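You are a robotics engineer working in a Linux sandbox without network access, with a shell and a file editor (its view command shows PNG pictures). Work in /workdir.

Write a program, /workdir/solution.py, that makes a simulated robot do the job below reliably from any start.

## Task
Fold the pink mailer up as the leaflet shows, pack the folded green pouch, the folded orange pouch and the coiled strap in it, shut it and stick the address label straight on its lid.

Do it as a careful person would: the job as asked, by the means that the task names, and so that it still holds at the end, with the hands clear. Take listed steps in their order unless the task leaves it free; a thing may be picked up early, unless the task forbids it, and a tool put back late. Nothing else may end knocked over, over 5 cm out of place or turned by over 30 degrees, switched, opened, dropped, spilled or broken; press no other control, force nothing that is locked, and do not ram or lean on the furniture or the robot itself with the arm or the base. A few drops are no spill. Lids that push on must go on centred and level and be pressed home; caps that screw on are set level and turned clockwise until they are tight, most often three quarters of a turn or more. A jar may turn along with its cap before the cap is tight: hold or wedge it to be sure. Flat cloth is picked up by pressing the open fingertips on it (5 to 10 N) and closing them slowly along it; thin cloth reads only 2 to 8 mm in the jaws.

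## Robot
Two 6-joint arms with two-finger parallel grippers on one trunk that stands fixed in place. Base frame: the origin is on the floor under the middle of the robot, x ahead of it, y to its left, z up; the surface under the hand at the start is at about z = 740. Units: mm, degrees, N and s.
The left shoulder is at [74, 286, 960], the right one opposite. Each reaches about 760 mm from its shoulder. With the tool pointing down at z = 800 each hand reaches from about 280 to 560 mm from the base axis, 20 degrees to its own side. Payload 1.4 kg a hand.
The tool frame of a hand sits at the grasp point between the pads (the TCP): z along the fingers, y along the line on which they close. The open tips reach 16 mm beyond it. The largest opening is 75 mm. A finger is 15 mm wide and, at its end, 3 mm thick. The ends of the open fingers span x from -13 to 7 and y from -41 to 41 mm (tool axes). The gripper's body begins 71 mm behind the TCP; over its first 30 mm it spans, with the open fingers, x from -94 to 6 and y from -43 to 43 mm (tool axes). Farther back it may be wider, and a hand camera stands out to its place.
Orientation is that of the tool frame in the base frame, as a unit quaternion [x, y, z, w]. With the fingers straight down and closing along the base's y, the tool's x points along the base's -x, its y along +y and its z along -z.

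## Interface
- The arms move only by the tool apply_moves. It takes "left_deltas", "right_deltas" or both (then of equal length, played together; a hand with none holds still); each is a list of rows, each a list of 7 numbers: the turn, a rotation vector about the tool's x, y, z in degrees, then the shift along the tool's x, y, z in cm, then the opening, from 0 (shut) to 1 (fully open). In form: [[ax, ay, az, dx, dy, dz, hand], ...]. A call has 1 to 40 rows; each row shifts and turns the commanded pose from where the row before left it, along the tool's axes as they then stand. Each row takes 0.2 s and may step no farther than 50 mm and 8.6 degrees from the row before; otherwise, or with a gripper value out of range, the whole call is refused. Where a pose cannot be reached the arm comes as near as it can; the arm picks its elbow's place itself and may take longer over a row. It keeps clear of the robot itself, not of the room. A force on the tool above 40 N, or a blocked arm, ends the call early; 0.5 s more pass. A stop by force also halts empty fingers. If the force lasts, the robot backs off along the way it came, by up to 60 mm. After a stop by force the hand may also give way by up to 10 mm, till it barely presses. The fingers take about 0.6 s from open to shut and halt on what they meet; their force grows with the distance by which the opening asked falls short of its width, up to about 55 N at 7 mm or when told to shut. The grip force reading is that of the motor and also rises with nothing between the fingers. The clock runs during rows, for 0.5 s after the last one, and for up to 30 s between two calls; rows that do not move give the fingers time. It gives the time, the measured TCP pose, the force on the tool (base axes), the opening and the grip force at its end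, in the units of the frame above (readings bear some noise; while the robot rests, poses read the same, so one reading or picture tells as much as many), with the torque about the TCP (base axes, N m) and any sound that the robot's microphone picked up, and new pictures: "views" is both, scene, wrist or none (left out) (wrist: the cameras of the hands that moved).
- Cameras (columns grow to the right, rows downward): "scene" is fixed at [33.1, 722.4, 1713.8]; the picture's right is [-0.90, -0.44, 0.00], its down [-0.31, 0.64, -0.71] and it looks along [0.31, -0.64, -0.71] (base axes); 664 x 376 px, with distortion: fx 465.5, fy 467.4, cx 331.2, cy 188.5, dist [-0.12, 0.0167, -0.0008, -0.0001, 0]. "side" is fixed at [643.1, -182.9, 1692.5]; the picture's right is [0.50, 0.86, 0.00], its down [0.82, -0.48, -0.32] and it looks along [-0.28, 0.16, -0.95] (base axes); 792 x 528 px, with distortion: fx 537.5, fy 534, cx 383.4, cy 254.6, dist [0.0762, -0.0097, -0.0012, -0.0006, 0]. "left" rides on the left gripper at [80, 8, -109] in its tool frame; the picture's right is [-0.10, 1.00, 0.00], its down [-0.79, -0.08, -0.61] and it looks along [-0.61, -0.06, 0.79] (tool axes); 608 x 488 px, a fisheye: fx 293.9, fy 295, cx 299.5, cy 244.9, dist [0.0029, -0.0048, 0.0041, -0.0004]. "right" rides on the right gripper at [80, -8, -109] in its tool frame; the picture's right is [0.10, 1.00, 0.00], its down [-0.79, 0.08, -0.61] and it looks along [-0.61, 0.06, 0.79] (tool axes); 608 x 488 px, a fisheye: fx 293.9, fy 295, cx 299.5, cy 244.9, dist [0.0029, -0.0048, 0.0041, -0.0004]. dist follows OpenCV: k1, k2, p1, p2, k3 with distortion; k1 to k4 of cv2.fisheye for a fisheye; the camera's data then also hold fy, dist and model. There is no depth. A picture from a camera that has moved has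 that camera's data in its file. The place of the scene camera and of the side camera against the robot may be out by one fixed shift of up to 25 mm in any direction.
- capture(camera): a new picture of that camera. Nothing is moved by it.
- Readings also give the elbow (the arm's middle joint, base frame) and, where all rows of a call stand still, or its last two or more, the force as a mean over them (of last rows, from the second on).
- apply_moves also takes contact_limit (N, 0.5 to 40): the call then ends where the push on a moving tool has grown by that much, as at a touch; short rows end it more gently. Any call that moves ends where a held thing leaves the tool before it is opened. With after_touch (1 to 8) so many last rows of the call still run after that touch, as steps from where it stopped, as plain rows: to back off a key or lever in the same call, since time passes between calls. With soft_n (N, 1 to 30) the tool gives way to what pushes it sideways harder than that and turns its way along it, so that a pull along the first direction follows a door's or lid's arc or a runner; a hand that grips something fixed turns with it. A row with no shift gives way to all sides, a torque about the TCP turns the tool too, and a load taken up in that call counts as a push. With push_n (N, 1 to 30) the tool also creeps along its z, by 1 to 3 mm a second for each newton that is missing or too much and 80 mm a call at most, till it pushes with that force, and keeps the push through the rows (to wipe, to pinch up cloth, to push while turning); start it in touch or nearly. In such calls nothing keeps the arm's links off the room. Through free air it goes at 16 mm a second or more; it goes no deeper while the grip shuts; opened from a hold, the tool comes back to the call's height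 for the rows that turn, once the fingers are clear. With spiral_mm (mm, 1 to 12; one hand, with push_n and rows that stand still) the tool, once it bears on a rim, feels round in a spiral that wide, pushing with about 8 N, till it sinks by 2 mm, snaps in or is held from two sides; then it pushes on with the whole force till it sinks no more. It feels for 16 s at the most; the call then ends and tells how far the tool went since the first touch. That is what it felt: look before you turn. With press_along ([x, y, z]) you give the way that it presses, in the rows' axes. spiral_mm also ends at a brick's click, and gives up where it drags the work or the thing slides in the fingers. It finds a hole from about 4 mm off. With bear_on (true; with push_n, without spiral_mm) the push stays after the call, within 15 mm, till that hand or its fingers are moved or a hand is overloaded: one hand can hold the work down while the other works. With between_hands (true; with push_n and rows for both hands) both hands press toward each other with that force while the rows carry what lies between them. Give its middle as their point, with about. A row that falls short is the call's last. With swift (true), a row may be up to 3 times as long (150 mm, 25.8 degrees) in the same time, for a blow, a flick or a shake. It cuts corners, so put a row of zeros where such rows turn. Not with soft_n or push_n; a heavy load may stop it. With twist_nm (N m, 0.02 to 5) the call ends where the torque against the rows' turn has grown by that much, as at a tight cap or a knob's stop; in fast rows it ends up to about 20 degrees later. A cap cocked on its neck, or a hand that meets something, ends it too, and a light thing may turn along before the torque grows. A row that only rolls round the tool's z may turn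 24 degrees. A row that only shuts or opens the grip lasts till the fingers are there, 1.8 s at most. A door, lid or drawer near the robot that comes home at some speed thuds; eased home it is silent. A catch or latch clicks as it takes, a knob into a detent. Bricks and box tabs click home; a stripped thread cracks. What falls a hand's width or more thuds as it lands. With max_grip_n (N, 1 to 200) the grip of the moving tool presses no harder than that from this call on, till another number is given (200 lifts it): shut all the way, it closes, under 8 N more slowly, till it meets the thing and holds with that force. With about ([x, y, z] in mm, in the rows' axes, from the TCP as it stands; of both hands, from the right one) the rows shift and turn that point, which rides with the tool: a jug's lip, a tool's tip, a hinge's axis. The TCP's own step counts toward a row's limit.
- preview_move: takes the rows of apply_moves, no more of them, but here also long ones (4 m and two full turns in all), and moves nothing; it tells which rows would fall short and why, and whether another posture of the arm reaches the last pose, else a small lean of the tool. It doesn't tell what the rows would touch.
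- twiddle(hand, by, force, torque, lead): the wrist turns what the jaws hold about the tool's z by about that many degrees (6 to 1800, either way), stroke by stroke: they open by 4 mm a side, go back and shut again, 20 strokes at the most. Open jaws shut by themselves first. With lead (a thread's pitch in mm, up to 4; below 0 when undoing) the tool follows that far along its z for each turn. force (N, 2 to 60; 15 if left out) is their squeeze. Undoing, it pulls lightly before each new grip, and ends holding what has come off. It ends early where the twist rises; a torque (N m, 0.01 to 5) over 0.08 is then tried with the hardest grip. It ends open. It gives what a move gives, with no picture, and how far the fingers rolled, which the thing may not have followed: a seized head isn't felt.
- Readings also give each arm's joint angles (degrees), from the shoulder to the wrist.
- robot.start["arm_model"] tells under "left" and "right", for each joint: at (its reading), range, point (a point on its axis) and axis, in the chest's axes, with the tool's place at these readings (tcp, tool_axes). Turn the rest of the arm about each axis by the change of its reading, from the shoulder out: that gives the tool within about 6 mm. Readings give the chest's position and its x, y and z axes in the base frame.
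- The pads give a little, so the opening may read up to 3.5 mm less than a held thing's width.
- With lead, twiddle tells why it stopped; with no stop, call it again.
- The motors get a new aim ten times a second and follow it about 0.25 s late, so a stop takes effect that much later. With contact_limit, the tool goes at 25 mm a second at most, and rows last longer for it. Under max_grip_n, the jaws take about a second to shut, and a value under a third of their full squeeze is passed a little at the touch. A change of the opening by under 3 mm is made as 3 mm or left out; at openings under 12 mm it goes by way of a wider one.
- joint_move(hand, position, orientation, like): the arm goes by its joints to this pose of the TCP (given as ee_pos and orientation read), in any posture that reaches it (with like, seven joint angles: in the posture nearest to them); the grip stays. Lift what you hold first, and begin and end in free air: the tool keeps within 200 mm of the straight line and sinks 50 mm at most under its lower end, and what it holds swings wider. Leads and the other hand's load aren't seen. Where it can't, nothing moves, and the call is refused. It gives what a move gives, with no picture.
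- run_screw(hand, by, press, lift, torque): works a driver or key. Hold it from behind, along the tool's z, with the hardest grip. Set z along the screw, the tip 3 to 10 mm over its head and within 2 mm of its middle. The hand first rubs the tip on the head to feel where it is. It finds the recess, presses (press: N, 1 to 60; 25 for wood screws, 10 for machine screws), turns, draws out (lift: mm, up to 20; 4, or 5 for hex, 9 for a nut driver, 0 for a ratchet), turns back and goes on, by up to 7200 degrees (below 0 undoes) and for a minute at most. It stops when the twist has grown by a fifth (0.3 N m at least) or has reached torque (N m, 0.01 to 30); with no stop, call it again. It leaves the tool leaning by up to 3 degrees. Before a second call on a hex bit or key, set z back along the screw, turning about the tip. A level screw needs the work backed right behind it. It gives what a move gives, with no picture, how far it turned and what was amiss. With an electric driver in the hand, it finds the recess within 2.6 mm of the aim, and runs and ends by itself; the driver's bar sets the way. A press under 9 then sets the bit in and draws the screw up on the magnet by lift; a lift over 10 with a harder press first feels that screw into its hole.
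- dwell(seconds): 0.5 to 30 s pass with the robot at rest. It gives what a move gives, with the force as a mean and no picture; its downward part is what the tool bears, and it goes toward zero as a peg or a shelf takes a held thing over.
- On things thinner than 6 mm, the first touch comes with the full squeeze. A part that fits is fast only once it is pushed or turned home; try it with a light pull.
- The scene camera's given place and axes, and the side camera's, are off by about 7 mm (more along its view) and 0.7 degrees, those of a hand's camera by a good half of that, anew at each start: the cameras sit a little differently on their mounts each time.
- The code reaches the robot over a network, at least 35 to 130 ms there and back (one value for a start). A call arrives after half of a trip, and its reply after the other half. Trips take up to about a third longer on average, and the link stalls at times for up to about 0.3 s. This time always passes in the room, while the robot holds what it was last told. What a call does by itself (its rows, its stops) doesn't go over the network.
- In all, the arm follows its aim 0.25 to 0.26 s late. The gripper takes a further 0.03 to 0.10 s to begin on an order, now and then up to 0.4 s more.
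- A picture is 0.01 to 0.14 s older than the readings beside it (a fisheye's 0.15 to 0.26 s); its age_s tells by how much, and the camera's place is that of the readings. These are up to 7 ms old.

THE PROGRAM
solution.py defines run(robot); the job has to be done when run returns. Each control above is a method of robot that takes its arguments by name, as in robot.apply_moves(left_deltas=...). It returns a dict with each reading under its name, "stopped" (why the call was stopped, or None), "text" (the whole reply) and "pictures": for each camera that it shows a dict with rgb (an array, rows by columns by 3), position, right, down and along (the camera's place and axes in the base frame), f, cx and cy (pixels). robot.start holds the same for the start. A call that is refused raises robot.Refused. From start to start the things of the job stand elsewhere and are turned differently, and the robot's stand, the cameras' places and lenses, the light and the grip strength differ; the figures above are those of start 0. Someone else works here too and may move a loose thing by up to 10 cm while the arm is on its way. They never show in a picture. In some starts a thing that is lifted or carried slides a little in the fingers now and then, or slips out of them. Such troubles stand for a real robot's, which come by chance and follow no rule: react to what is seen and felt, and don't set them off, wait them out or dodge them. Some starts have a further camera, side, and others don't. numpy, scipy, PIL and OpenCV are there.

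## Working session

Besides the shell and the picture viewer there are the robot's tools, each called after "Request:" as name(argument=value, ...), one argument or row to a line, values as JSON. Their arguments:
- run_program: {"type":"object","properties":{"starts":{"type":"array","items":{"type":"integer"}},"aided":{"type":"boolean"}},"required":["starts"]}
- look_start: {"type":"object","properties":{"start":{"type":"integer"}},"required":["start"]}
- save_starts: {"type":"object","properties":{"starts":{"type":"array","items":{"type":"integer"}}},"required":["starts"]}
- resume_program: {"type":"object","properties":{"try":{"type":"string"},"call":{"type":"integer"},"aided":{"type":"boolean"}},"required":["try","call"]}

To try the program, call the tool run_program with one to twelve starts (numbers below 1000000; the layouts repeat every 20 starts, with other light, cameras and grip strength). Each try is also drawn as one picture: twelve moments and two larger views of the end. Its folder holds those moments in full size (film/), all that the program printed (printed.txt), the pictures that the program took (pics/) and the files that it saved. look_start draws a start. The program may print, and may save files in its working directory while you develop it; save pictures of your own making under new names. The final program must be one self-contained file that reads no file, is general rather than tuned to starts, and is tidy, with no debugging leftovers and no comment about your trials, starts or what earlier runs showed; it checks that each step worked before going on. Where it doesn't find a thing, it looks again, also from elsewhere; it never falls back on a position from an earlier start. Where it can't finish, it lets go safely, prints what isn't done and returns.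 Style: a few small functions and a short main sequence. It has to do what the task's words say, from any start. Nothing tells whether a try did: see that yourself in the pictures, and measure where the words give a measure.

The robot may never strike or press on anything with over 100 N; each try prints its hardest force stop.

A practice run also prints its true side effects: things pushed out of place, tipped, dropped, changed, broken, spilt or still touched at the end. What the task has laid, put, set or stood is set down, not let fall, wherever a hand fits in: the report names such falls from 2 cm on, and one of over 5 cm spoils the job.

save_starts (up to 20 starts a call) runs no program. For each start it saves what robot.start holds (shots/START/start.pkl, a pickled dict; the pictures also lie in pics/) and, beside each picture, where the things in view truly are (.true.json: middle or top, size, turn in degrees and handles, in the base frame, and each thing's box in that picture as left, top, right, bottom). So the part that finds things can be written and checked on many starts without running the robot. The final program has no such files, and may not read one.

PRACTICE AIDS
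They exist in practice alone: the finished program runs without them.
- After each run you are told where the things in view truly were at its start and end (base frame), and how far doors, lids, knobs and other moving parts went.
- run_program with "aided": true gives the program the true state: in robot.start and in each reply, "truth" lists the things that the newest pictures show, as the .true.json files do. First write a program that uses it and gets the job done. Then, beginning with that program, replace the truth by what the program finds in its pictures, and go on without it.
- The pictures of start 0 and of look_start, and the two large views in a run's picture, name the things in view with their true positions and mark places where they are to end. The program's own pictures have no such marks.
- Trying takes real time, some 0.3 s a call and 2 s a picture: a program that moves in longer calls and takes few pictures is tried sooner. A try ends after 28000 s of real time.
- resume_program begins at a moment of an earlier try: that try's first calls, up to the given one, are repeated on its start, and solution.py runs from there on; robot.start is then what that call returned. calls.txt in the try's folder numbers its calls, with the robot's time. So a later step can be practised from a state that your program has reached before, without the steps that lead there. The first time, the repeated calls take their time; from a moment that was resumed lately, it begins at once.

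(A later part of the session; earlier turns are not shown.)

```bash
cd /workdir; ls; wc src/*.py
```

```text
dev
pics
runs
shots
solution.py
src
start0
tmp
   326   1779  13264 src/a_base.py
   274   1789  13380 src/b_vision.py
   358   2173  18180 src/c_job.py
   287   1952  14784 src/d_place.py
   254   1141  10058 src/devtail.py
   417   2727  20096 src/e_fold.py
    18     73    648 src/exp.py
   304   1899  14397 src/f_close.py
  1966  12319  94101 src/main.py
  4204  25852 198908 total
```

```bash
cd /workdir; cat src/a_base.py
```

```text
"""Fold the pink mailer, pack the pouches and the strap in it, shut it and label it.

Lengths are mm, angles degrees, forces N. The mailer's frame has its origin under the middle
of the base, u along the front wall to the right, v toward the lid and z up. Way points are
written for the right hand (side 1) and mirrored for the left one (side -1).
"""
import itertools
import re
from collections import namedtuple

import cv2
import numpy as np

TABLE = 740.0
CARD = 2.7
RIGHT, LEFT = 1, -1
FRONT, BACK = -1, 1
X, Y, Z = np.eye(3)
OUT, NEAR = X, -Y
TIP = np.array([0.0, 0.0, 16.0])

Way = namedtuple("Way", "pose gap load")
NO_LOAD = np.zeros(6)


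class Trouble(Exception):
    """A step did not go as it should."""


# ---------------------------------------------------------------- geometry

def unit(v):
    return np.asarray(v, float) / np.linalg.norm(v)


def polar(angle):
    return np.array([np.cos(np.radians(angle)), np.sin(np.radians(angle))])


def rot(axis, angle):
    return cv2.Rodrigues(axis * np.radians(angle))[0]


def rotvec(R):
    sine = np.array([R[2, 1] - R[1, 2], R[0, 2] - R[2, 0], R[1, 0] - R[0, 1]]) / 2
    if np.linalg.norm(sine) < 1e-3 and np.trace(R) > 0:
        return np.degrees(sine)
    return np.degrees(cv2.Rodrigues(np.ascontiguousarray(R))[0].ravel())


def pose(R=np.eye(3), p=(0, 0, 0)):
    T = np.eye(4)
    T[:3, :3], T[:3, 3] = R, p
    return T


def inv(T):
    return pose(T[:3, :3].T, -T[:3, :3].T @ T[:3, 3])


def place(T, points):
    return np.asarray(points, float) @ T[:3, :3].T + T[:3, 3]


def hinge(point, axis, angle):
    R = rot(axis, angle)
    return pose(R, point - R @ point)


def nudge(x):
    """The pose made of a shift x[:3] and a rotation vector x[3:6]."""
    return pose(rot(x[3:6], 1), x[:3])


def blend(A, B, t):
    R = A[:3, :3] @ rot(rotvec(A[:3, :3].T @ B[:3, :3]), t)
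    return pose(R, A[:3, 3] * (1 - t) + B[:3, 3] * t)


def apart(A, B):
    """Distance and angle between two poses."""
    return np.linalg.norm(A[:3, 3] - B[:3, 3]), np.linalg.norm(rotvec(A[:3, :3].T @ B[:3, :3]))


def flat(x, y, yaw, z=TABLE):
    return pose(rot(Z, yaw), (x, y, z))


def yaw_of(T):
    return np.degrees(np.arctan2(T[1, 0], T[0, 0]))


def aim(along, camera):
    """Tool axes with the fingers along one direction and the camera's side toward another."""
    z = unit(along)
    x = unit(camera - z * np.dot(camera, z))
    return np.column_stack([x, np.cross(z, x), z])


def lean(inward, forward=0):
    """Finger direction that leans toward -u and toward +v by these angles."""
    return unit([-np.tan(np.radians(inward)), np.tan(np.radians(forward)), -1])


def slant(angle, bearing):
    """Finger direction that leans by an angle, toward -u at bearing 0 and toward +v at 90."""
    c, s = polar(angle)
    return np.array([-s * polar(bearing)[0], s * polar(bearing)[1], -c])


def rectangle(u0, u1, v0, v1):
    return [(u0, v0), (u1, v0), (u1, v1), (u0, v1)]


def rim(corners, step, z=0.0):
    """Points all round a polygon."""
    corners = np.array(corners, float)
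    points = np.vstack([np.linspace(a, b, int(np.linalg.norm(b - a) / step) + 1, endpoint=False)
                        for a, b in zip(corners, np.roll(corners, -1, 0))])
    return np.column_stack([points, np.full(len(points), z)])


def regress(errors, x, prior, sigma, tolerance):
    """One Gauss-Newton step that discounts errors beyond the tolerance."""
    now = errors(x)
    J = np.column_stack([(errors(x + step) - now) / 0.01 for step in np.eye(len(x)) * 0.01])
    change = np.zeros(len(x))
    for widen in (4, 2, 1, 1, 1):
        weighted = J.T / (1 + ((now + J @ change) / (tolerance * widen)) ** 2) ** 2
        change = -np.linalg.solve(weighted @ J + np.diag(sigma ** -2.0), weighted @ now + (x - prior) / sigma ** 2)
    return x + change, now + J @ change


# ---------------------------------------------------------------- the mailer

def mirrored(half):
    return half + [(-u, v) for u, v in half[::-1]]


def mailer_panels():
    """Each panel of the flat blank: its parent, a point on its crease, the crease's axis, its corners."""
    ear = [(92.4, 59.5), (140, 59.5), (144, 63.5), (144, 99.5), (120, 113), (92.4, 115)]
    wing = [(85, 121), (97.5, 123.5), (109, 131), (120, 142.5), (135.7, 165), (135.7, 202), (85, 220)]
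    panels = {
        "base": (None, (0, 0), X, rectangle(-95.7, 95.7, -56.6, 56.6)),
        "front": ("base", (0, -56.6), -X, mirrored([(3, -107), (7, -109.5), (10, -116.6), (93.5, -116.6), (93.5, -56.6)])),
        "back": ("base", (0, 56.6), X, rectangle(-93.5, 93.5, 56.6, 117.3)),
        "lid": ("back", (0, 117.3), X, rectangle(-85, 85, 117.3, 227.1)),
        "tuck": ("lid", (0, 227.1), X, mirrored([(80, 227.1), (80, 260), (78, 269), (74, 275.5), (68, 279.5), (60, 281)])),
    }
    for s in (RIGHT, LEFT):
        for name, parent, crease, corners in (
                ("outer", "base", 95.7, rectangle(95.7, 156.8, -57.6, 57.6)),
                ("top", ("outer", s), 156.8, rectangle(156.8, 163.6, -53, 53)),
                ("inner", ("top", s), 163.6, [(163.6, -53), (222, -50.3), (222, 50.3), (163.6, 53)]),
                ("front ear", "front", 92.4, [(u, -v) for u, v in ear]),
                ("back ear", "back", 92.4, ear),
                ("wing", "lid", 85, wing)):
            panels[name, s] = (parent, (s * crease, 0), -s * Y, [(s * u, v) for u, v in corners])
    return panels


PANELS = mailer_panels()
RIMS = {name: rim(panel[3], 8, CARD / 2) for name, panel in PANELS.items()}
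CREASES = list(PANELS)[1:]
FLAT = dict.fromkeys(CREASES, 0.0)
WALL = {FRONT: "front", BACK: "back"}
WALL_FOOT = np.array([56.6, CARD / 2])
LID_HINGE = np.array([56.6, 62.1])
LID_LENGTH = 109.8


def panel_frames(angles):
    frames = {"base": np.eye(4)}
    for name in CREASES:
        parent, (u, v), axis, _ = PANELS[name]
        frames[name] = frames[parent]
        if angles[name]:
            frames[name] = frames[parent] @ hinge(np.array([u, v, CARD / 2]), axis, angles[name])
    return frames


def panel_rims(angles):
    frames = panel_frames(angles)
    return [place(frames[name], RIMS[name]) for name in PANELS]


# ---------------------------------------------------------------- the arms

JOINTS = [0, 1, 3, 4, 5, 6]
STRAIGHT_ELBOW = 15.0
GIVE = 57.3 / np.array([72, 72, 68, 10.3, 10.5, 10])
LINK_MASS = np.array([1.3, 1.0, 0.4, 0.35, 0.7])
# An arm's errors: joint offsets, tool pose, base pose, sag of five joints under their own weight.
ERROR_MEAN = np.r_[np.zeros(18), 0.05, 0, 0.6, 0.5, 0]
ERROR_SIGMA = np.array([2.0] * 6 + [3] * 3 + [0.5] * 3 + [3] * 3 + [1] * 3 + [0.1, 0.1, 0.5, 0.5, 0.5])


def read_pose(reading, name):
    q = unit(reading[name + "_orientation"])
    K = np.cross(np.eye(3), q[:3])
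    return pose(np.eye(3) + 2 * q[3] * K + 2 * K @ K, reading[name + "_ee_pos"])


def camera_pose(picture):
    u, _, v = np.linalg.svd(np.column_stack([picture["right"], picture["down"], picture["along"]]))
    return pose(u @ v, picture["position"])


def block(*choices):
    return list(itertools.product(*choices))


def hand_parts(gap):
    """Convex parts of a hand in its tool frame; the camera comes last."""
    parts = []
    for s in (1, -1):
        ends = [block((-7, 7), (s * gap / 2, s * (gap / 2 + 3)), (16,)),
                block((-33, 7), (s * gap / 2, s * (gap / 2 + 7)), (-9,)),
                block((-94, 7), (s * gap / 2, s * (gap / 2 + 28)), (-50, -70))]
        parts += [ends[0] + ends[1], ends[1] + ends[2]]
    return parts + [block((-94, 7), (-50, 50), (-62, -105)), block((-80, -8), (-40, 40), (-105, -200)),
                    block((0, 105), (-25, 25), (-100, -135))]


class Arm:
    """One arm's kinematics, its errors as far as they are known, and what it was last told."""

    def __init__(self, start, side):
        self.side, self.name = side, "right" if side == RIGHT else "left"
        model = start["arm_model"][self.name]
        chest = pose(np.array(start["chest axes"]).T, start["chest position"])
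        self.zero, self.limits = np.array(model["at"])[JOINTS], np.array(model["range"])[JOINTS]
        self.limits[2, 0] = STRAIGHT_ELBOW
        self.points = place(chest, np.array(model["point"])[JOINTS])
        self.axes = np.array([unit(chest[:3, :3] @ model["axis"][j]) for j in JOINTS])
        self.tool = self.command = read_pose(start, self.name)
        self.mount = self.camera = inv(self.tool) @ camera_pose(start["pictures"][self.name])
        self.errors = ERROR_MEAN
        self.joints = self.zero
        self.gap = min(75.0, start[self.name + "_finger_gap"])
        self.goal = Way(self.true_pose(), self.gap, NO_LOAD)

    def forward(self, q):
        """The tool's pose, and a point on each joint's axis with its direction."""
        T, points, axes = np.eye(4), [], []
        for point, axis, angle in zip(self.points, self.axes, q - self.zero):
            points.append(place(T, point))
            axes.append(T[:3, :3] @ axis)
            T = T @ hinge(point, axis, angle)
        return T @ self.tool, np.array(points), np.array(axes)

    def inverse(self, T, q=None):
        """Joint angles for a pose, and how far they stay from their limits (below 0: out of reach)."""
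        if q is None:
            wrist = place(T, (-44, 0, -166)) - self.points[0]
            q = np.array([self.side * np.degrees(np.arctan2(wrist[1], wrist[0])), 30, 90, 50, 90, 0])
            q[5] = self.side * rotvec(self.forward(q)[0][:3, :3].T @ T[:3, :3])[2]
        weight = np.array([1, 1, 1, 3, 3, 3.0])
        for _ in range(25):
            now, points, axes = self.forward(q)
            error = np.r_[T[:3, 3] - now[:3, 3], rotvec(T[:3, :3] @ now[:3, :3].T)] * weight
            if np.abs(error).max() < 0.05:
                break
            J = np.vstack([np.radians(np.cross(axes, now[:3, 3] - points)).T, axes.T]) * weight[:, None]
            step = np.linalg.solve(J.T @ J + 0.05 * np.eye(6), J.T @ error)
            q = q + step * min(1, 20 / np.abs(step).max())
            q[2] = max(q[2], STRAIGHT_ELBOW + 2)
        margin = np.minimum(q - self.limits[:, 0], self.limits[:, 1] - q).min()
        return q, margin if np.abs(error).max() < 1 else -99

    def weight_torques(self, q):
        T, points, axes = self.forward(q)
        centres = np.vstack([(points[1:4] + points[2:5]) / 2, points[5], place(T, (-40, 0, -100))])
        levers = np.array([LINK_MASS[j:] @ (centres[j:] - points[j + 1]) for j in range(5)]) / 1000
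        return np.r_[0, (axes[1:] * np.cross(levers, -9.81 * Z)).sum(1)]

    @staticmethod
    def base_error(errors):
        centre = pose(p=(350, 0, TABLE))
        return centre @ nudge(errors[12:18]) @ inv(centre)

    def true_pose(self, q=None, errors=None, torques=None):
        """Where the tool really is when the joints read q."""
        q = self.joints if q is None else q
        errors = self.errors if errors is None else errors
        torques = self.weight_torques(q) if torques is None else torques
        bent = q + errors[:6] + np.r_[0, errors[18:]] * torques
        return self.base_error(errors) @ self.forward(bent)[0] @ nudge(errors[6:12])

    def joints_for(self, way, q):
        """The joint angles to ask for, so that the soft arm is at the way point and bears its load."""
        bent = self.inverse(inv(self.base_error(self.errors)) @ way.pose @ inv(nudge(self.errors[6:12])), q)[0]
        q = bent - self.errors[:6]
        q = q - np.r_[0, self.errors[18:]] * self.weight_torques(q)
        if way.load.any():
            _, points, axes = self.forward(bent)
            give = GIVE * (axes * (np.cross((way.pose[:3, 3] - points) / 1000, way.load[:3]) + way.load[3:])).sum(1)
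            q = q + give / max(1, np.abs(give).max() / 12.8, np.linalg.norm(give @ axes) / 26)
        return q

    def nearest(self, q):
        """The pose of these joint angles; beyond their limits, the most like it with the fingertips in place."""
        want, (low, high) = self.forward(q)[0], (self.limits + (1.5, -1.5)).T
        free, q = (low < q) & (q < high), np.clip(q, low, high)
        for _ in range(0 if free.all() else 5):
            now, points, axes = self.forward(q)
            error = np.r_[place(want, TIP) - place(now, TIP), 0.3 * rotvec(want[:3, :3] @ now[:3, :3].T)]
            J = np.vstack([np.radians(np.cross(axes, place(now, TIP) - points)).T, 0.3 * axes.T]) * free
            q = np.clip(q + np.linalg.solve(J.T @ J + 0.02 * np.eye(6), J.T @ error), low, high)
        return self.forward(q)[0]

    def reaches(self, way, margin=8):
        """Whether the hand can take this way point, clear of the trunk."""
        x, _, z = place(way.pose, np.vstack(hand_parts(way.gap))).T
        return (x > np.where(z < 855, 168, 125)).all() and self.inverse(way.pose)[1] > margin

    def solids(self, gap):
        """Convex parts of the hand, the wrist and the forearm, where they are now."""
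        T = self.true_pose()
        _, points, _ = self.forward(self.joints)
        cube = np.array(block((-1, 1), (-1, 1), (-1, 1)))
        links = [np.vstack([a + 42 * cube, b + 42 * cube])
                 for a, b in ((points[2], points[3]), (points[3], place(T, (-44, 0, -175))))]
        return links + [place(T, part) for part in hand_parts(gap)]
```

```bash
cd /workdir; cat src/c_job.py
```

```text
# ---------------------------------------------------------------- moving and looking

def wrench(T, force, point=TIP):
    """A force at a point of the hand, as force and torque about the tool."""
    return np.r_[force, np.cross(T[:3, :3] @ point / 1000, force)]


def unloaded(way):
    return way._replace(load=NO_LOAD)


def raised(way, height):
    return way._replace(pose=pose(p=height * Z) @ way.pose, load=NO_LOAD)


def withdrawn(way, distance):
    return way._replace(pose=way.pose @ pose(p=-distance * Z), load=NO_LOAD)


class Job:
    """The robot, and all that is known about the things on the table."""

    def __init__(self, robot):
        self.robot, self.reading = robot, robot.start
        self.arms = {s: Arm(robot.start, s) for s in (RIGHT, LEFT)}
        self.box, self.angles, self.fixed = None, dict(FLAT), set()
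        self.sightings, self.views, self.things = [], [], {}
        self.done, self.clicks = set(), 0
        self.table = self.stations = None

    def call(self, control, **arguments):
        try:
            reply = getattr(self.robot, control)(**arguments)
        except self.robot.Refused as refusal:
            raise Trouble(f"{control} was refused: {refusal}")
        self.reading = {**self.reading, **reply}
        self.clicks += sum(line.count("click") for line in reply["text"].split("\n") if line.startswith("heard"))
        for arm in self.arms.values():
            rough = np.array(self.reading[arm.name + "_joint angles"])[JOINTS]
            arm.joints = arm.inverse(read_pose(self.reading, arm.name), rough)[0]
        return reply

    def gap(self, s):
        return self.reading[self.arms[s].name + "_finger_gap"]

    def tip(self, s):
        """Where the fingertips are in the mailer's frame, mirrored for the left hand."""
        return place(inv(self.box) @ self.arms[s].true_pose(), TIP) * (s, 1, 1)

    def way(self, s, point, along, camera=NEAR, gap=0, force=(0, 0, 0), pad=None, depth=0, share=1, frame=None):
        """A way point with the fingertips at a point; with pad, the one fingertip on that side."""
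        frame, mirror = self.box if frame is None else frame, np.array([s, 1.0, 1.0])
        R, tip = aim(mirror * along, mirror * camera), TIP - depth * Z
        if pad is not None:
            tip = tip + Y * gap / 2 * np.sign(R[:, 1] @ (mirror * pad))
        T = frame @ pose(R, mirror * point - R @ tip)
        return Way(T, gap, wrench(T, frame[:3, :3] @ (mirror * force), tip * (1, share, 1)))

    def move(self, routes, speed=150, spin=38, **options):
        """Take one or both hands through their way points."""
        aims, joints = [], {s: self.arms[s].joints for s in routes}
        for ways in zip(*routes.values()):
            legs = {s: (self.arms[s].goal, way) for s, way in zip(routes, ways)}
            count = int(np.ceil(max(max(*np.divide(apart(a.pose, b.pose), (speed / 5, spin / 5)),
                                        np.linalg.norm(b.load[:3] - a.load[:3]) / 3, 0.5) for a, b in legs.values()) - 1e-6))
            for t in np.arange(1, count + 1) / count:
                aims.append({})
                for s, (a, b) in legs.items():
                    arm = self.arms[s]
                    arm.goal = Way(blend(a.pose, b.pose, t), a.gap + (b.gap - a.gap) * t, a.load + (b.load - a.load) * t)
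                    joints[s] = arm.joints_for(arm.goal, joints[s])
                    aims[-1][s] = arm.nearest(joints[s]), arm.goal.gap
        self.play(aims, options)

    def bridge(self, aims):
        """Put aims in between wherever one row cannot get from one to the next."""
        last, rows = {s: arm.command for s, arm in self.arms.items()}, []
        for aimed in aims:
            count = int(max(np.divide(apart(last[s], T), (48, 8.4)).max() for s, (T, _) in aimed.items())) + 1
            rows += [{s: (blend(last[s], T, k / count), gap) for s, (T, gap) in aimed.items()} for k in range(1, count + 1)]
            last.update({s: T for s, (T, _) in aimed.items()})
        return rows

    def play(self, aims, options):
        """Send the aims as rows; go on after a harmless stop or a row that fell short."""
        hitches = 0
        while aims:
            aims, rows = self.bridge(aims), {}
            for aimed in aims[:40]:
                for s, (T, gap) in aimed.items():
                    arm = self.arms[s]
                    step, arm.command, arm.gap = inv(arm.command) @ T, T, gap
                    row = [*rotvec(step[:3, :3]), *step[:3, 3] / 10, np.clip(gap / 75, 0, 1)]
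                    rows.setdefault(arm.name + "_deltas", []).append([float(x) for x in row])
            reply = self.call("apply_moves", **rows, **options)
            fault = re.search(r"(?:stopped in|out of reach[^\n]*?) row (\d+)", reply["text"])
            if not fault and not reply["stopped"]:
                aims = aims[40:]
                continue
            wanted = {s: (arm.command, arm.gap) for s, arm in self.arms.items()}
            for s, arm in self.arms.items():
                if reply["stopped"]:
                    arm.command = read_pose(self.reading, arm.name)
                elif s in aims[0] and not self.take_bearings(arm):
                    arm.command = aims[int(fault.group(1)) - 1][s][0]
            hitches += 1
            if not fault or hitches > 6 or reply["stopped"] and "left the tool" not in reply["stopped"]:
                raise Trouble(reply["stopped"] or "a pose is out of reach")
            row = int(fault.group(1)) - 1 if reply["stopped"] else int(fault.group(1)) + hitches - 1
            aims = [{**wanted, **aimed} if reply["stopped"] else aimed for aimed in aims[row:] or aims[-1:] * (hitches < 2)]

    def take_bearings(self, arm):
        """Make the measured pose the commanded one, if the robot allows it."""
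        measured = read_pose(self.reading, arm.name)
        try:
            self.call("joint_move", hand=arm.name, position=list(self.reading[arm.name + "_ee_pos"]),
                      orientation=list(self.reading[arm.name + "_orientation"]),
                      like=list(self.reading[arm.name + "_joint angles"]))
        except Trouble:
            return False
        arm.command = measured
        return True

    def go(self, s, *ways, **options):
        self.move({s: ways}, **options)

    def travel(self, s, way, **options):
        """Go to a way point in free air, turning the way that the joints can follow."""
        arm = self.arms[s]
        start, end = arm.inverse(arm.goal.pose, arm.joints)[0], arm.inverse(way.pose)[0]
        between = [pose(arm.forward(start + (end - start) * t)[0][:3, :3], blend(arm.goal.pose, way.pose, t)[:3, 3])
                   for t in ((1 / 3, 2 / 3) if apart(arm.goal.pose, way.pose)[1] > 60 else ())]
        self.go(s, *[Way(T, way.gap, NO_LOAD) for T in between], way, speed=220, spin=41, **options)

    def push(self, s, ways, speed=50, share=1.0, spin=35):
        """Move one hand while the other, which holds the mailer down, takes up the sideways push."""
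        holder = self.arms[-s].goal

        def counter(way):
            side = -share * way.load[:2]
            side = side * min(1, 6 / (np.linalg.norm(side) + 1e-6))
            return holder._replace(load=wrench(holder.pose, np.r_[side, holder.load[2]]))

        self.move({s: ways, -s: [counter(way) for way in ways]}, speed, spin)

    def catch_up(self, *sides):
        """Push sideways a little harder till the fingertips have made up what friction held them back."""
        for _ in range(4):
            lags = {s: (place(self.arms[s].goal.pose, TIP) - place(self.arms[s].true_pose(), TIP)) * (1, 1, 0) for s in sides}
            if max(np.linalg.norm(lag) for lag in lags.values()) < 7:
                return
            goals = {s: self.arms[s].goal for s in sides}
            self.move({s: [goal._replace(load=goal.load + wrench(goal.pose, 1.5 * lags[s] / max(np.linalg.norm(lags[s]), 10)))] * 2
                       for s, goal in goals.items()})

    def wait(self, seconds, s=RIGHT):
        self.go(s, *[self.arms[s].goal] * int(seconds * 5))

    def view(self, s):
        """A picture from a hand's camera, once the arm has come to rest."""
        arm, other = self.arms[s], self.arms[-s]
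        for _ in range(8):
            before = arm.true_pose()
            self.wait(0.2, s)
            if np.divide(apart(before, arm.true_pose()), (1.2, 0.25)).max() < 1:
                break
        picture = self.call("capture", camera=arm.name)["pictures"][arm.name]
        return View(picture, arm.true_pose() @ arm.camera, arm.solids(self.gap(s))[2:-2] + other.solids(self.gap(-s)))

    def fixed_views(self):
        solids = [part for s, arm in self.arms.items() for part in arm.solids(self.gap(s))]
        pictures = [self.call("capture", camera=name)["pictures"][name]
                    for name in ("scene", "side") if name in self.robot.start["pictures"]]
        return [View(picture, camera_pose(picture), solids) for picture in pictures]

    def rest_way(self, s):
        """Beside the mailer, out of the other hand's way, with the camera on it."""
        x, y = self.box[:2, 3]
        v, z, leaning, gap = (-25, 190, 40, 75) if "tray" in self.done else (max(min(0, 310 - x), -70), 140, 35, 0)
        along = slant(leaning, np.degrees(np.arctan2(20 - v, 170)))
        return self.way(s, (175, v, z), along, -along * (1, 1, 0), gap, frame=flat(x, y, -90))

    def rest(self, s):
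        way = self.rest_way(s)
        distance, angle = apart(self.arms[s].goal.pose, way.pose)
        if distance > 25 or angle > 10:
            self.travel(s, way, max_grip_n=200)

    def look(self, s, unsure=None):
        """From the hand's place of rest, measure where the mailer is and how far its creases are folded."""
        unsure = unsure or {}
        wider = {n: (a - 30, a + 30) for n, a in self.angles.items() if a and n not in self.fixed}
        for side, steps, swing in ((s, ((8, 2), (3, 1)), unsure), (s, ((28, 4), (12, 1), (5, 1)), {**wider, **unsure}),
                                   (-s, ((28, 4), (12, 1), (5, 1)), {**wider, **unsure})):
            if side != s and self.arms[side].goal.load.any():
                break
            self.rest(side)
            view = self.view(side)
            box, angles = search_mailer(view, self.box, self.angles, swing, steps)
            loose = [n for n in CREASES if (angles[n] or n in swing) and n not in self.fixed]
            _, box, angles, count, share = fit_outline(view, box, angles, loose, (1.0, 0.25), 20.0, (10, 6, 4, 3))
            if count > 50 and share > 0.6:
                self.box, self.angles = box, angles
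                return
        raise Trouble("the mailer is not seen clearly")

    def let_go(self):
        """Unload both hands, free what they pinch and draw them back from the work."""
        for s, arm in self.arms.items():
            arm.goal = Way(arm.true_pose(), arm.gap, NO_LOAD)
        for s, arm in sorted(self.arms.items(), key=lambda item: -item[1].goal.pose[2, 3]):
            self.take_bearings(arm)
            if self.box is None or apart(arm.goal.pose, self.rest_way(s).pose)[0] < 30:
                continue
            loose = arm.goal._replace(gap=min(75, self.gap(s) + 12) if self.gap(s) > 1.5 else 0)
            self.go(s, loose, loose, loose, withdrawn(loose, 50), speed=60, max_grip_n=200)
            u, v, z = self.tip(s)
            self.go(s, raised(arm.goal, max(0, 125 - z)), speed=80)
            if v > 35 and u < 190:
                self.go(s, arm.goal._replace(pose=pose(p=s * (190 - u) * self.box[:3, 0]) @ arm.goal.pose), speed=80)
            self.rest(s)


def until(job, what, done, step, *arguments, tries=3):
    """Do a step till it has worked; after trouble, let go and look anew."""
    for _ in range(tries):
        if done():
            return
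        try:
            step(job, *arguments)
        except Trouble as trouble:
            print(f"{what}: {trouble}")
            job.let_go()
            job.look(RIGHT, {n: (a - 60, a + 60) for n, a in job.angles.items() if a and n not in job.fixed})
    if not done():
        raise Trouble(f"could not {what}")


# ---------------------------------------------------------------- getting to know the table

def park(job, s):
    job.travel(s, job.way(s, (400, 0, 210), -Z, gap=75, frame=flat(310, 0, -90)))


def viewpoints(job, s, count):
    """Varied way points from which the camera sees the flat blank behind the open fingers."""
    arm, random, ways = job.arms[s], np.random.default_rng(len(job.sightings)), []
    sight = unit(TIP - arm.mount[:3, 3])
    for roll in np.linspace(95, -25, count):
        for attempt in range(200):
            target = place(job.box, (random.uniform(-70, 70), random.uniform(0, 150), 0))
            bearing = np.degrees(np.arctan2(*(target - arm.points[0])[1::-1]))
            R = (rot(Z, bearing) @ rot(Y, random.uniform(-45, 8)) @ rot(X, random.uniform(-30, 30))
                 @ rot(Z, s * (roll + random.uniform(-1, 1) * attempt / 2)) @ np.diag([-1.0, 1, -1]))
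            ray = R @ sight
            tip = target - ray * random.uniform(95, 170) / max(-ray[2], 0.01)
            way = Way(pose(R, tip - R @ TIP), 75, NO_LOAD)
            hand = place(way.pose, np.vstack(hand_parts(75)))
            if ray[2] < -0.5 and hand[:, 0].max() < 560 and (s * hand[:, 1]).max() < 270 and arm.reaches(way):
                ways.append(way)
                break
    return ways


def solve_errors(job, sightings):
    """Both arms' errors and the blank's places that explain the sightings best; also how far each is off."""
    arms, size = list(job.arms.values()), len(ERROR_MEAN)
    places = {key: box for _, _, _, key, box in sightings}
    torques = [job.arms[s].weight_torques(q) for s, q, *_ in sightings]

    def errors(x):
        own = dict(zip(job.arms, x[:2 * size].reshape(2, -1)))
        boxes = {key: box @ flat(*d, 0) for (key, box), d in zip(places.items(), x[2 * size:].reshape(-1, 3))}
        misses = [inv(boxes[key] @ eye @ inv(job.arms[s].camera)) @ job.arms[s].true_pose(q, own[s], torque)
                  for (s, q, eye, key, _), torque in zip(sightings, torques)]
        return np.concatenate([np.r_[miss[:3, 3], 4 * rotvec(miss[:3, :3])] for miss in misses])

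    prior = np.r_[ERROR_MEAN, ERROR_MEAN, np.zeros(3 * len(places))]
    sigma = np.r_[ERROR_SIGMA, ERROR_SIGMA, np.full(3 * len(places), 50.0)]
    x = prior
    for tolerance in (50, 10, 4):
        x, left = regress(errors, x, prior, sigma, tolerance)
    for arm, own in zip(arms, x[:2 * size].reshape(2, -1)):
        arm.errors = own
        arm.goal = arm.goal._replace(pose=arm.true_pose())
    job.box = list(places.values())[-1] @ flat(*x[-3:], 0)
    return np.abs(left).reshape(-1, 6).max(1)


def calibrate(job):
    """Learn the arms' errors from pictures of the flat blank, which has to lie still meanwhile."""
    for _ in range(3):
        sightings, views, key = [], [], job.reading["time_s"]
        for s, count in ((RIGHT, 5), (LEFT, 5), (RIGHT, 1)):
            park(job, -s)
            for way in viewpoints(job, s, count):
                job.travel(s, way)
                view = job.view(s)
                box, _ = search_mailer(view, job.box, FLAT, {}, ((30, 4), (14, 1), (6, 1)))
                eye, box, _, agree, share = fit_outline(view, box, FLAT, [], (15.0, 4.0), 0.01, (28, 20, 12, 8, 5, 4))
                if agree > 60 and share > 0.75:
                    job.box = box
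                    sightings.append((s, job.arms[s].joints, inv(box) @ eye, key, box))
                    views.append(view)
        if min(sum(s == side for s, *_ in sightings) for side in job.arms) < 3:
            continue
        job.views = job.views[-20:] + list(zip(views, sightings))
        for s, arm in job.arms.items():
            arm.camera = find_mount(arm, [view for view, sighting in job.views if sighting[0] == s])
        if solve_errors(job, job.sightings + sightings)[-len(sightings):].max() < 6:
            job.sightings += sightings
            for view, (s, q, *_) in job.views:
                view.camera = job.arms[s].true_pose(q) @ job.arms[s].camera
            return
    raise Trouble("could not measure the blank")


def overview(job, s, offsets, x=400):
    """Pictures of the table from high up on the hand's own side."""
    views = []
    for u in offsets:
        job.travel(s, job.way(s, (u, 0, 230), lean(np.interp(u, (20, 220), (16, 0)), 12), (0.85, -0.5, 0), gap=75, frame=flat(x, 0, -90)), max_grip_n=200)
        views.append(job.view(s))
    return views


def locate(job, name, views=()):
    """Find a thing anywhere on the table: in these views, else in new ones from elsewhere."""
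    s = LEFT if name == "label" else RIGHT
    for more in (lambda: views, lambda: overview(job, s, (240, 420), 440), job.fixed_views, lambda: overview(job, s, (560, 330), 340)):
        seen = more()
        score, where = find_exactly(name, seen, flat(450, -300 * s, 0), 400) if seen else (0, None)
        if score > 0.4:
            job.things[name] = where
            return
    raise Trouble(f"could not find the {name}")


def survey(job):
    """Find the blank, calibrate on it, then find the other things and the free part of the table."""
    views = [View(picture, camera_pose(picture)) for picture in job.robot.start["pictures"].values()]
    for s in sorted(job.arms, key=lambda s: s * job.arms[s].goal.pose[1, 3]):
        park(job, s)
    score, job.box = find("mailer", views + job.fixed_views(), flat(380, 0, 0), 320, 8)
    if score < 0.25:
        score, job.box = find("mailer", overview(job, RIGHT, (100, 300)), flat(380, 0, 0), 320, 8)
    if score < 0.25:
        raise Trouble("could not find the mailer")
    calibrate(job)
    seen = {}
    for s, offsets in ((RIGHT, (20, 220, 420, 600)), (LEFT, (200, 400))):
        seen[s] = overview(job, s, offsets)
        park(job, s)
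    for name in (*ITEMS, "label"):
        locate(job, name, seen[LEFT if name == "label" else RIGHT])
    job.table = Table(seen[RIGHT] + seen[LEFT] + [view for view, _ in job.views], job.box, job.things)
```

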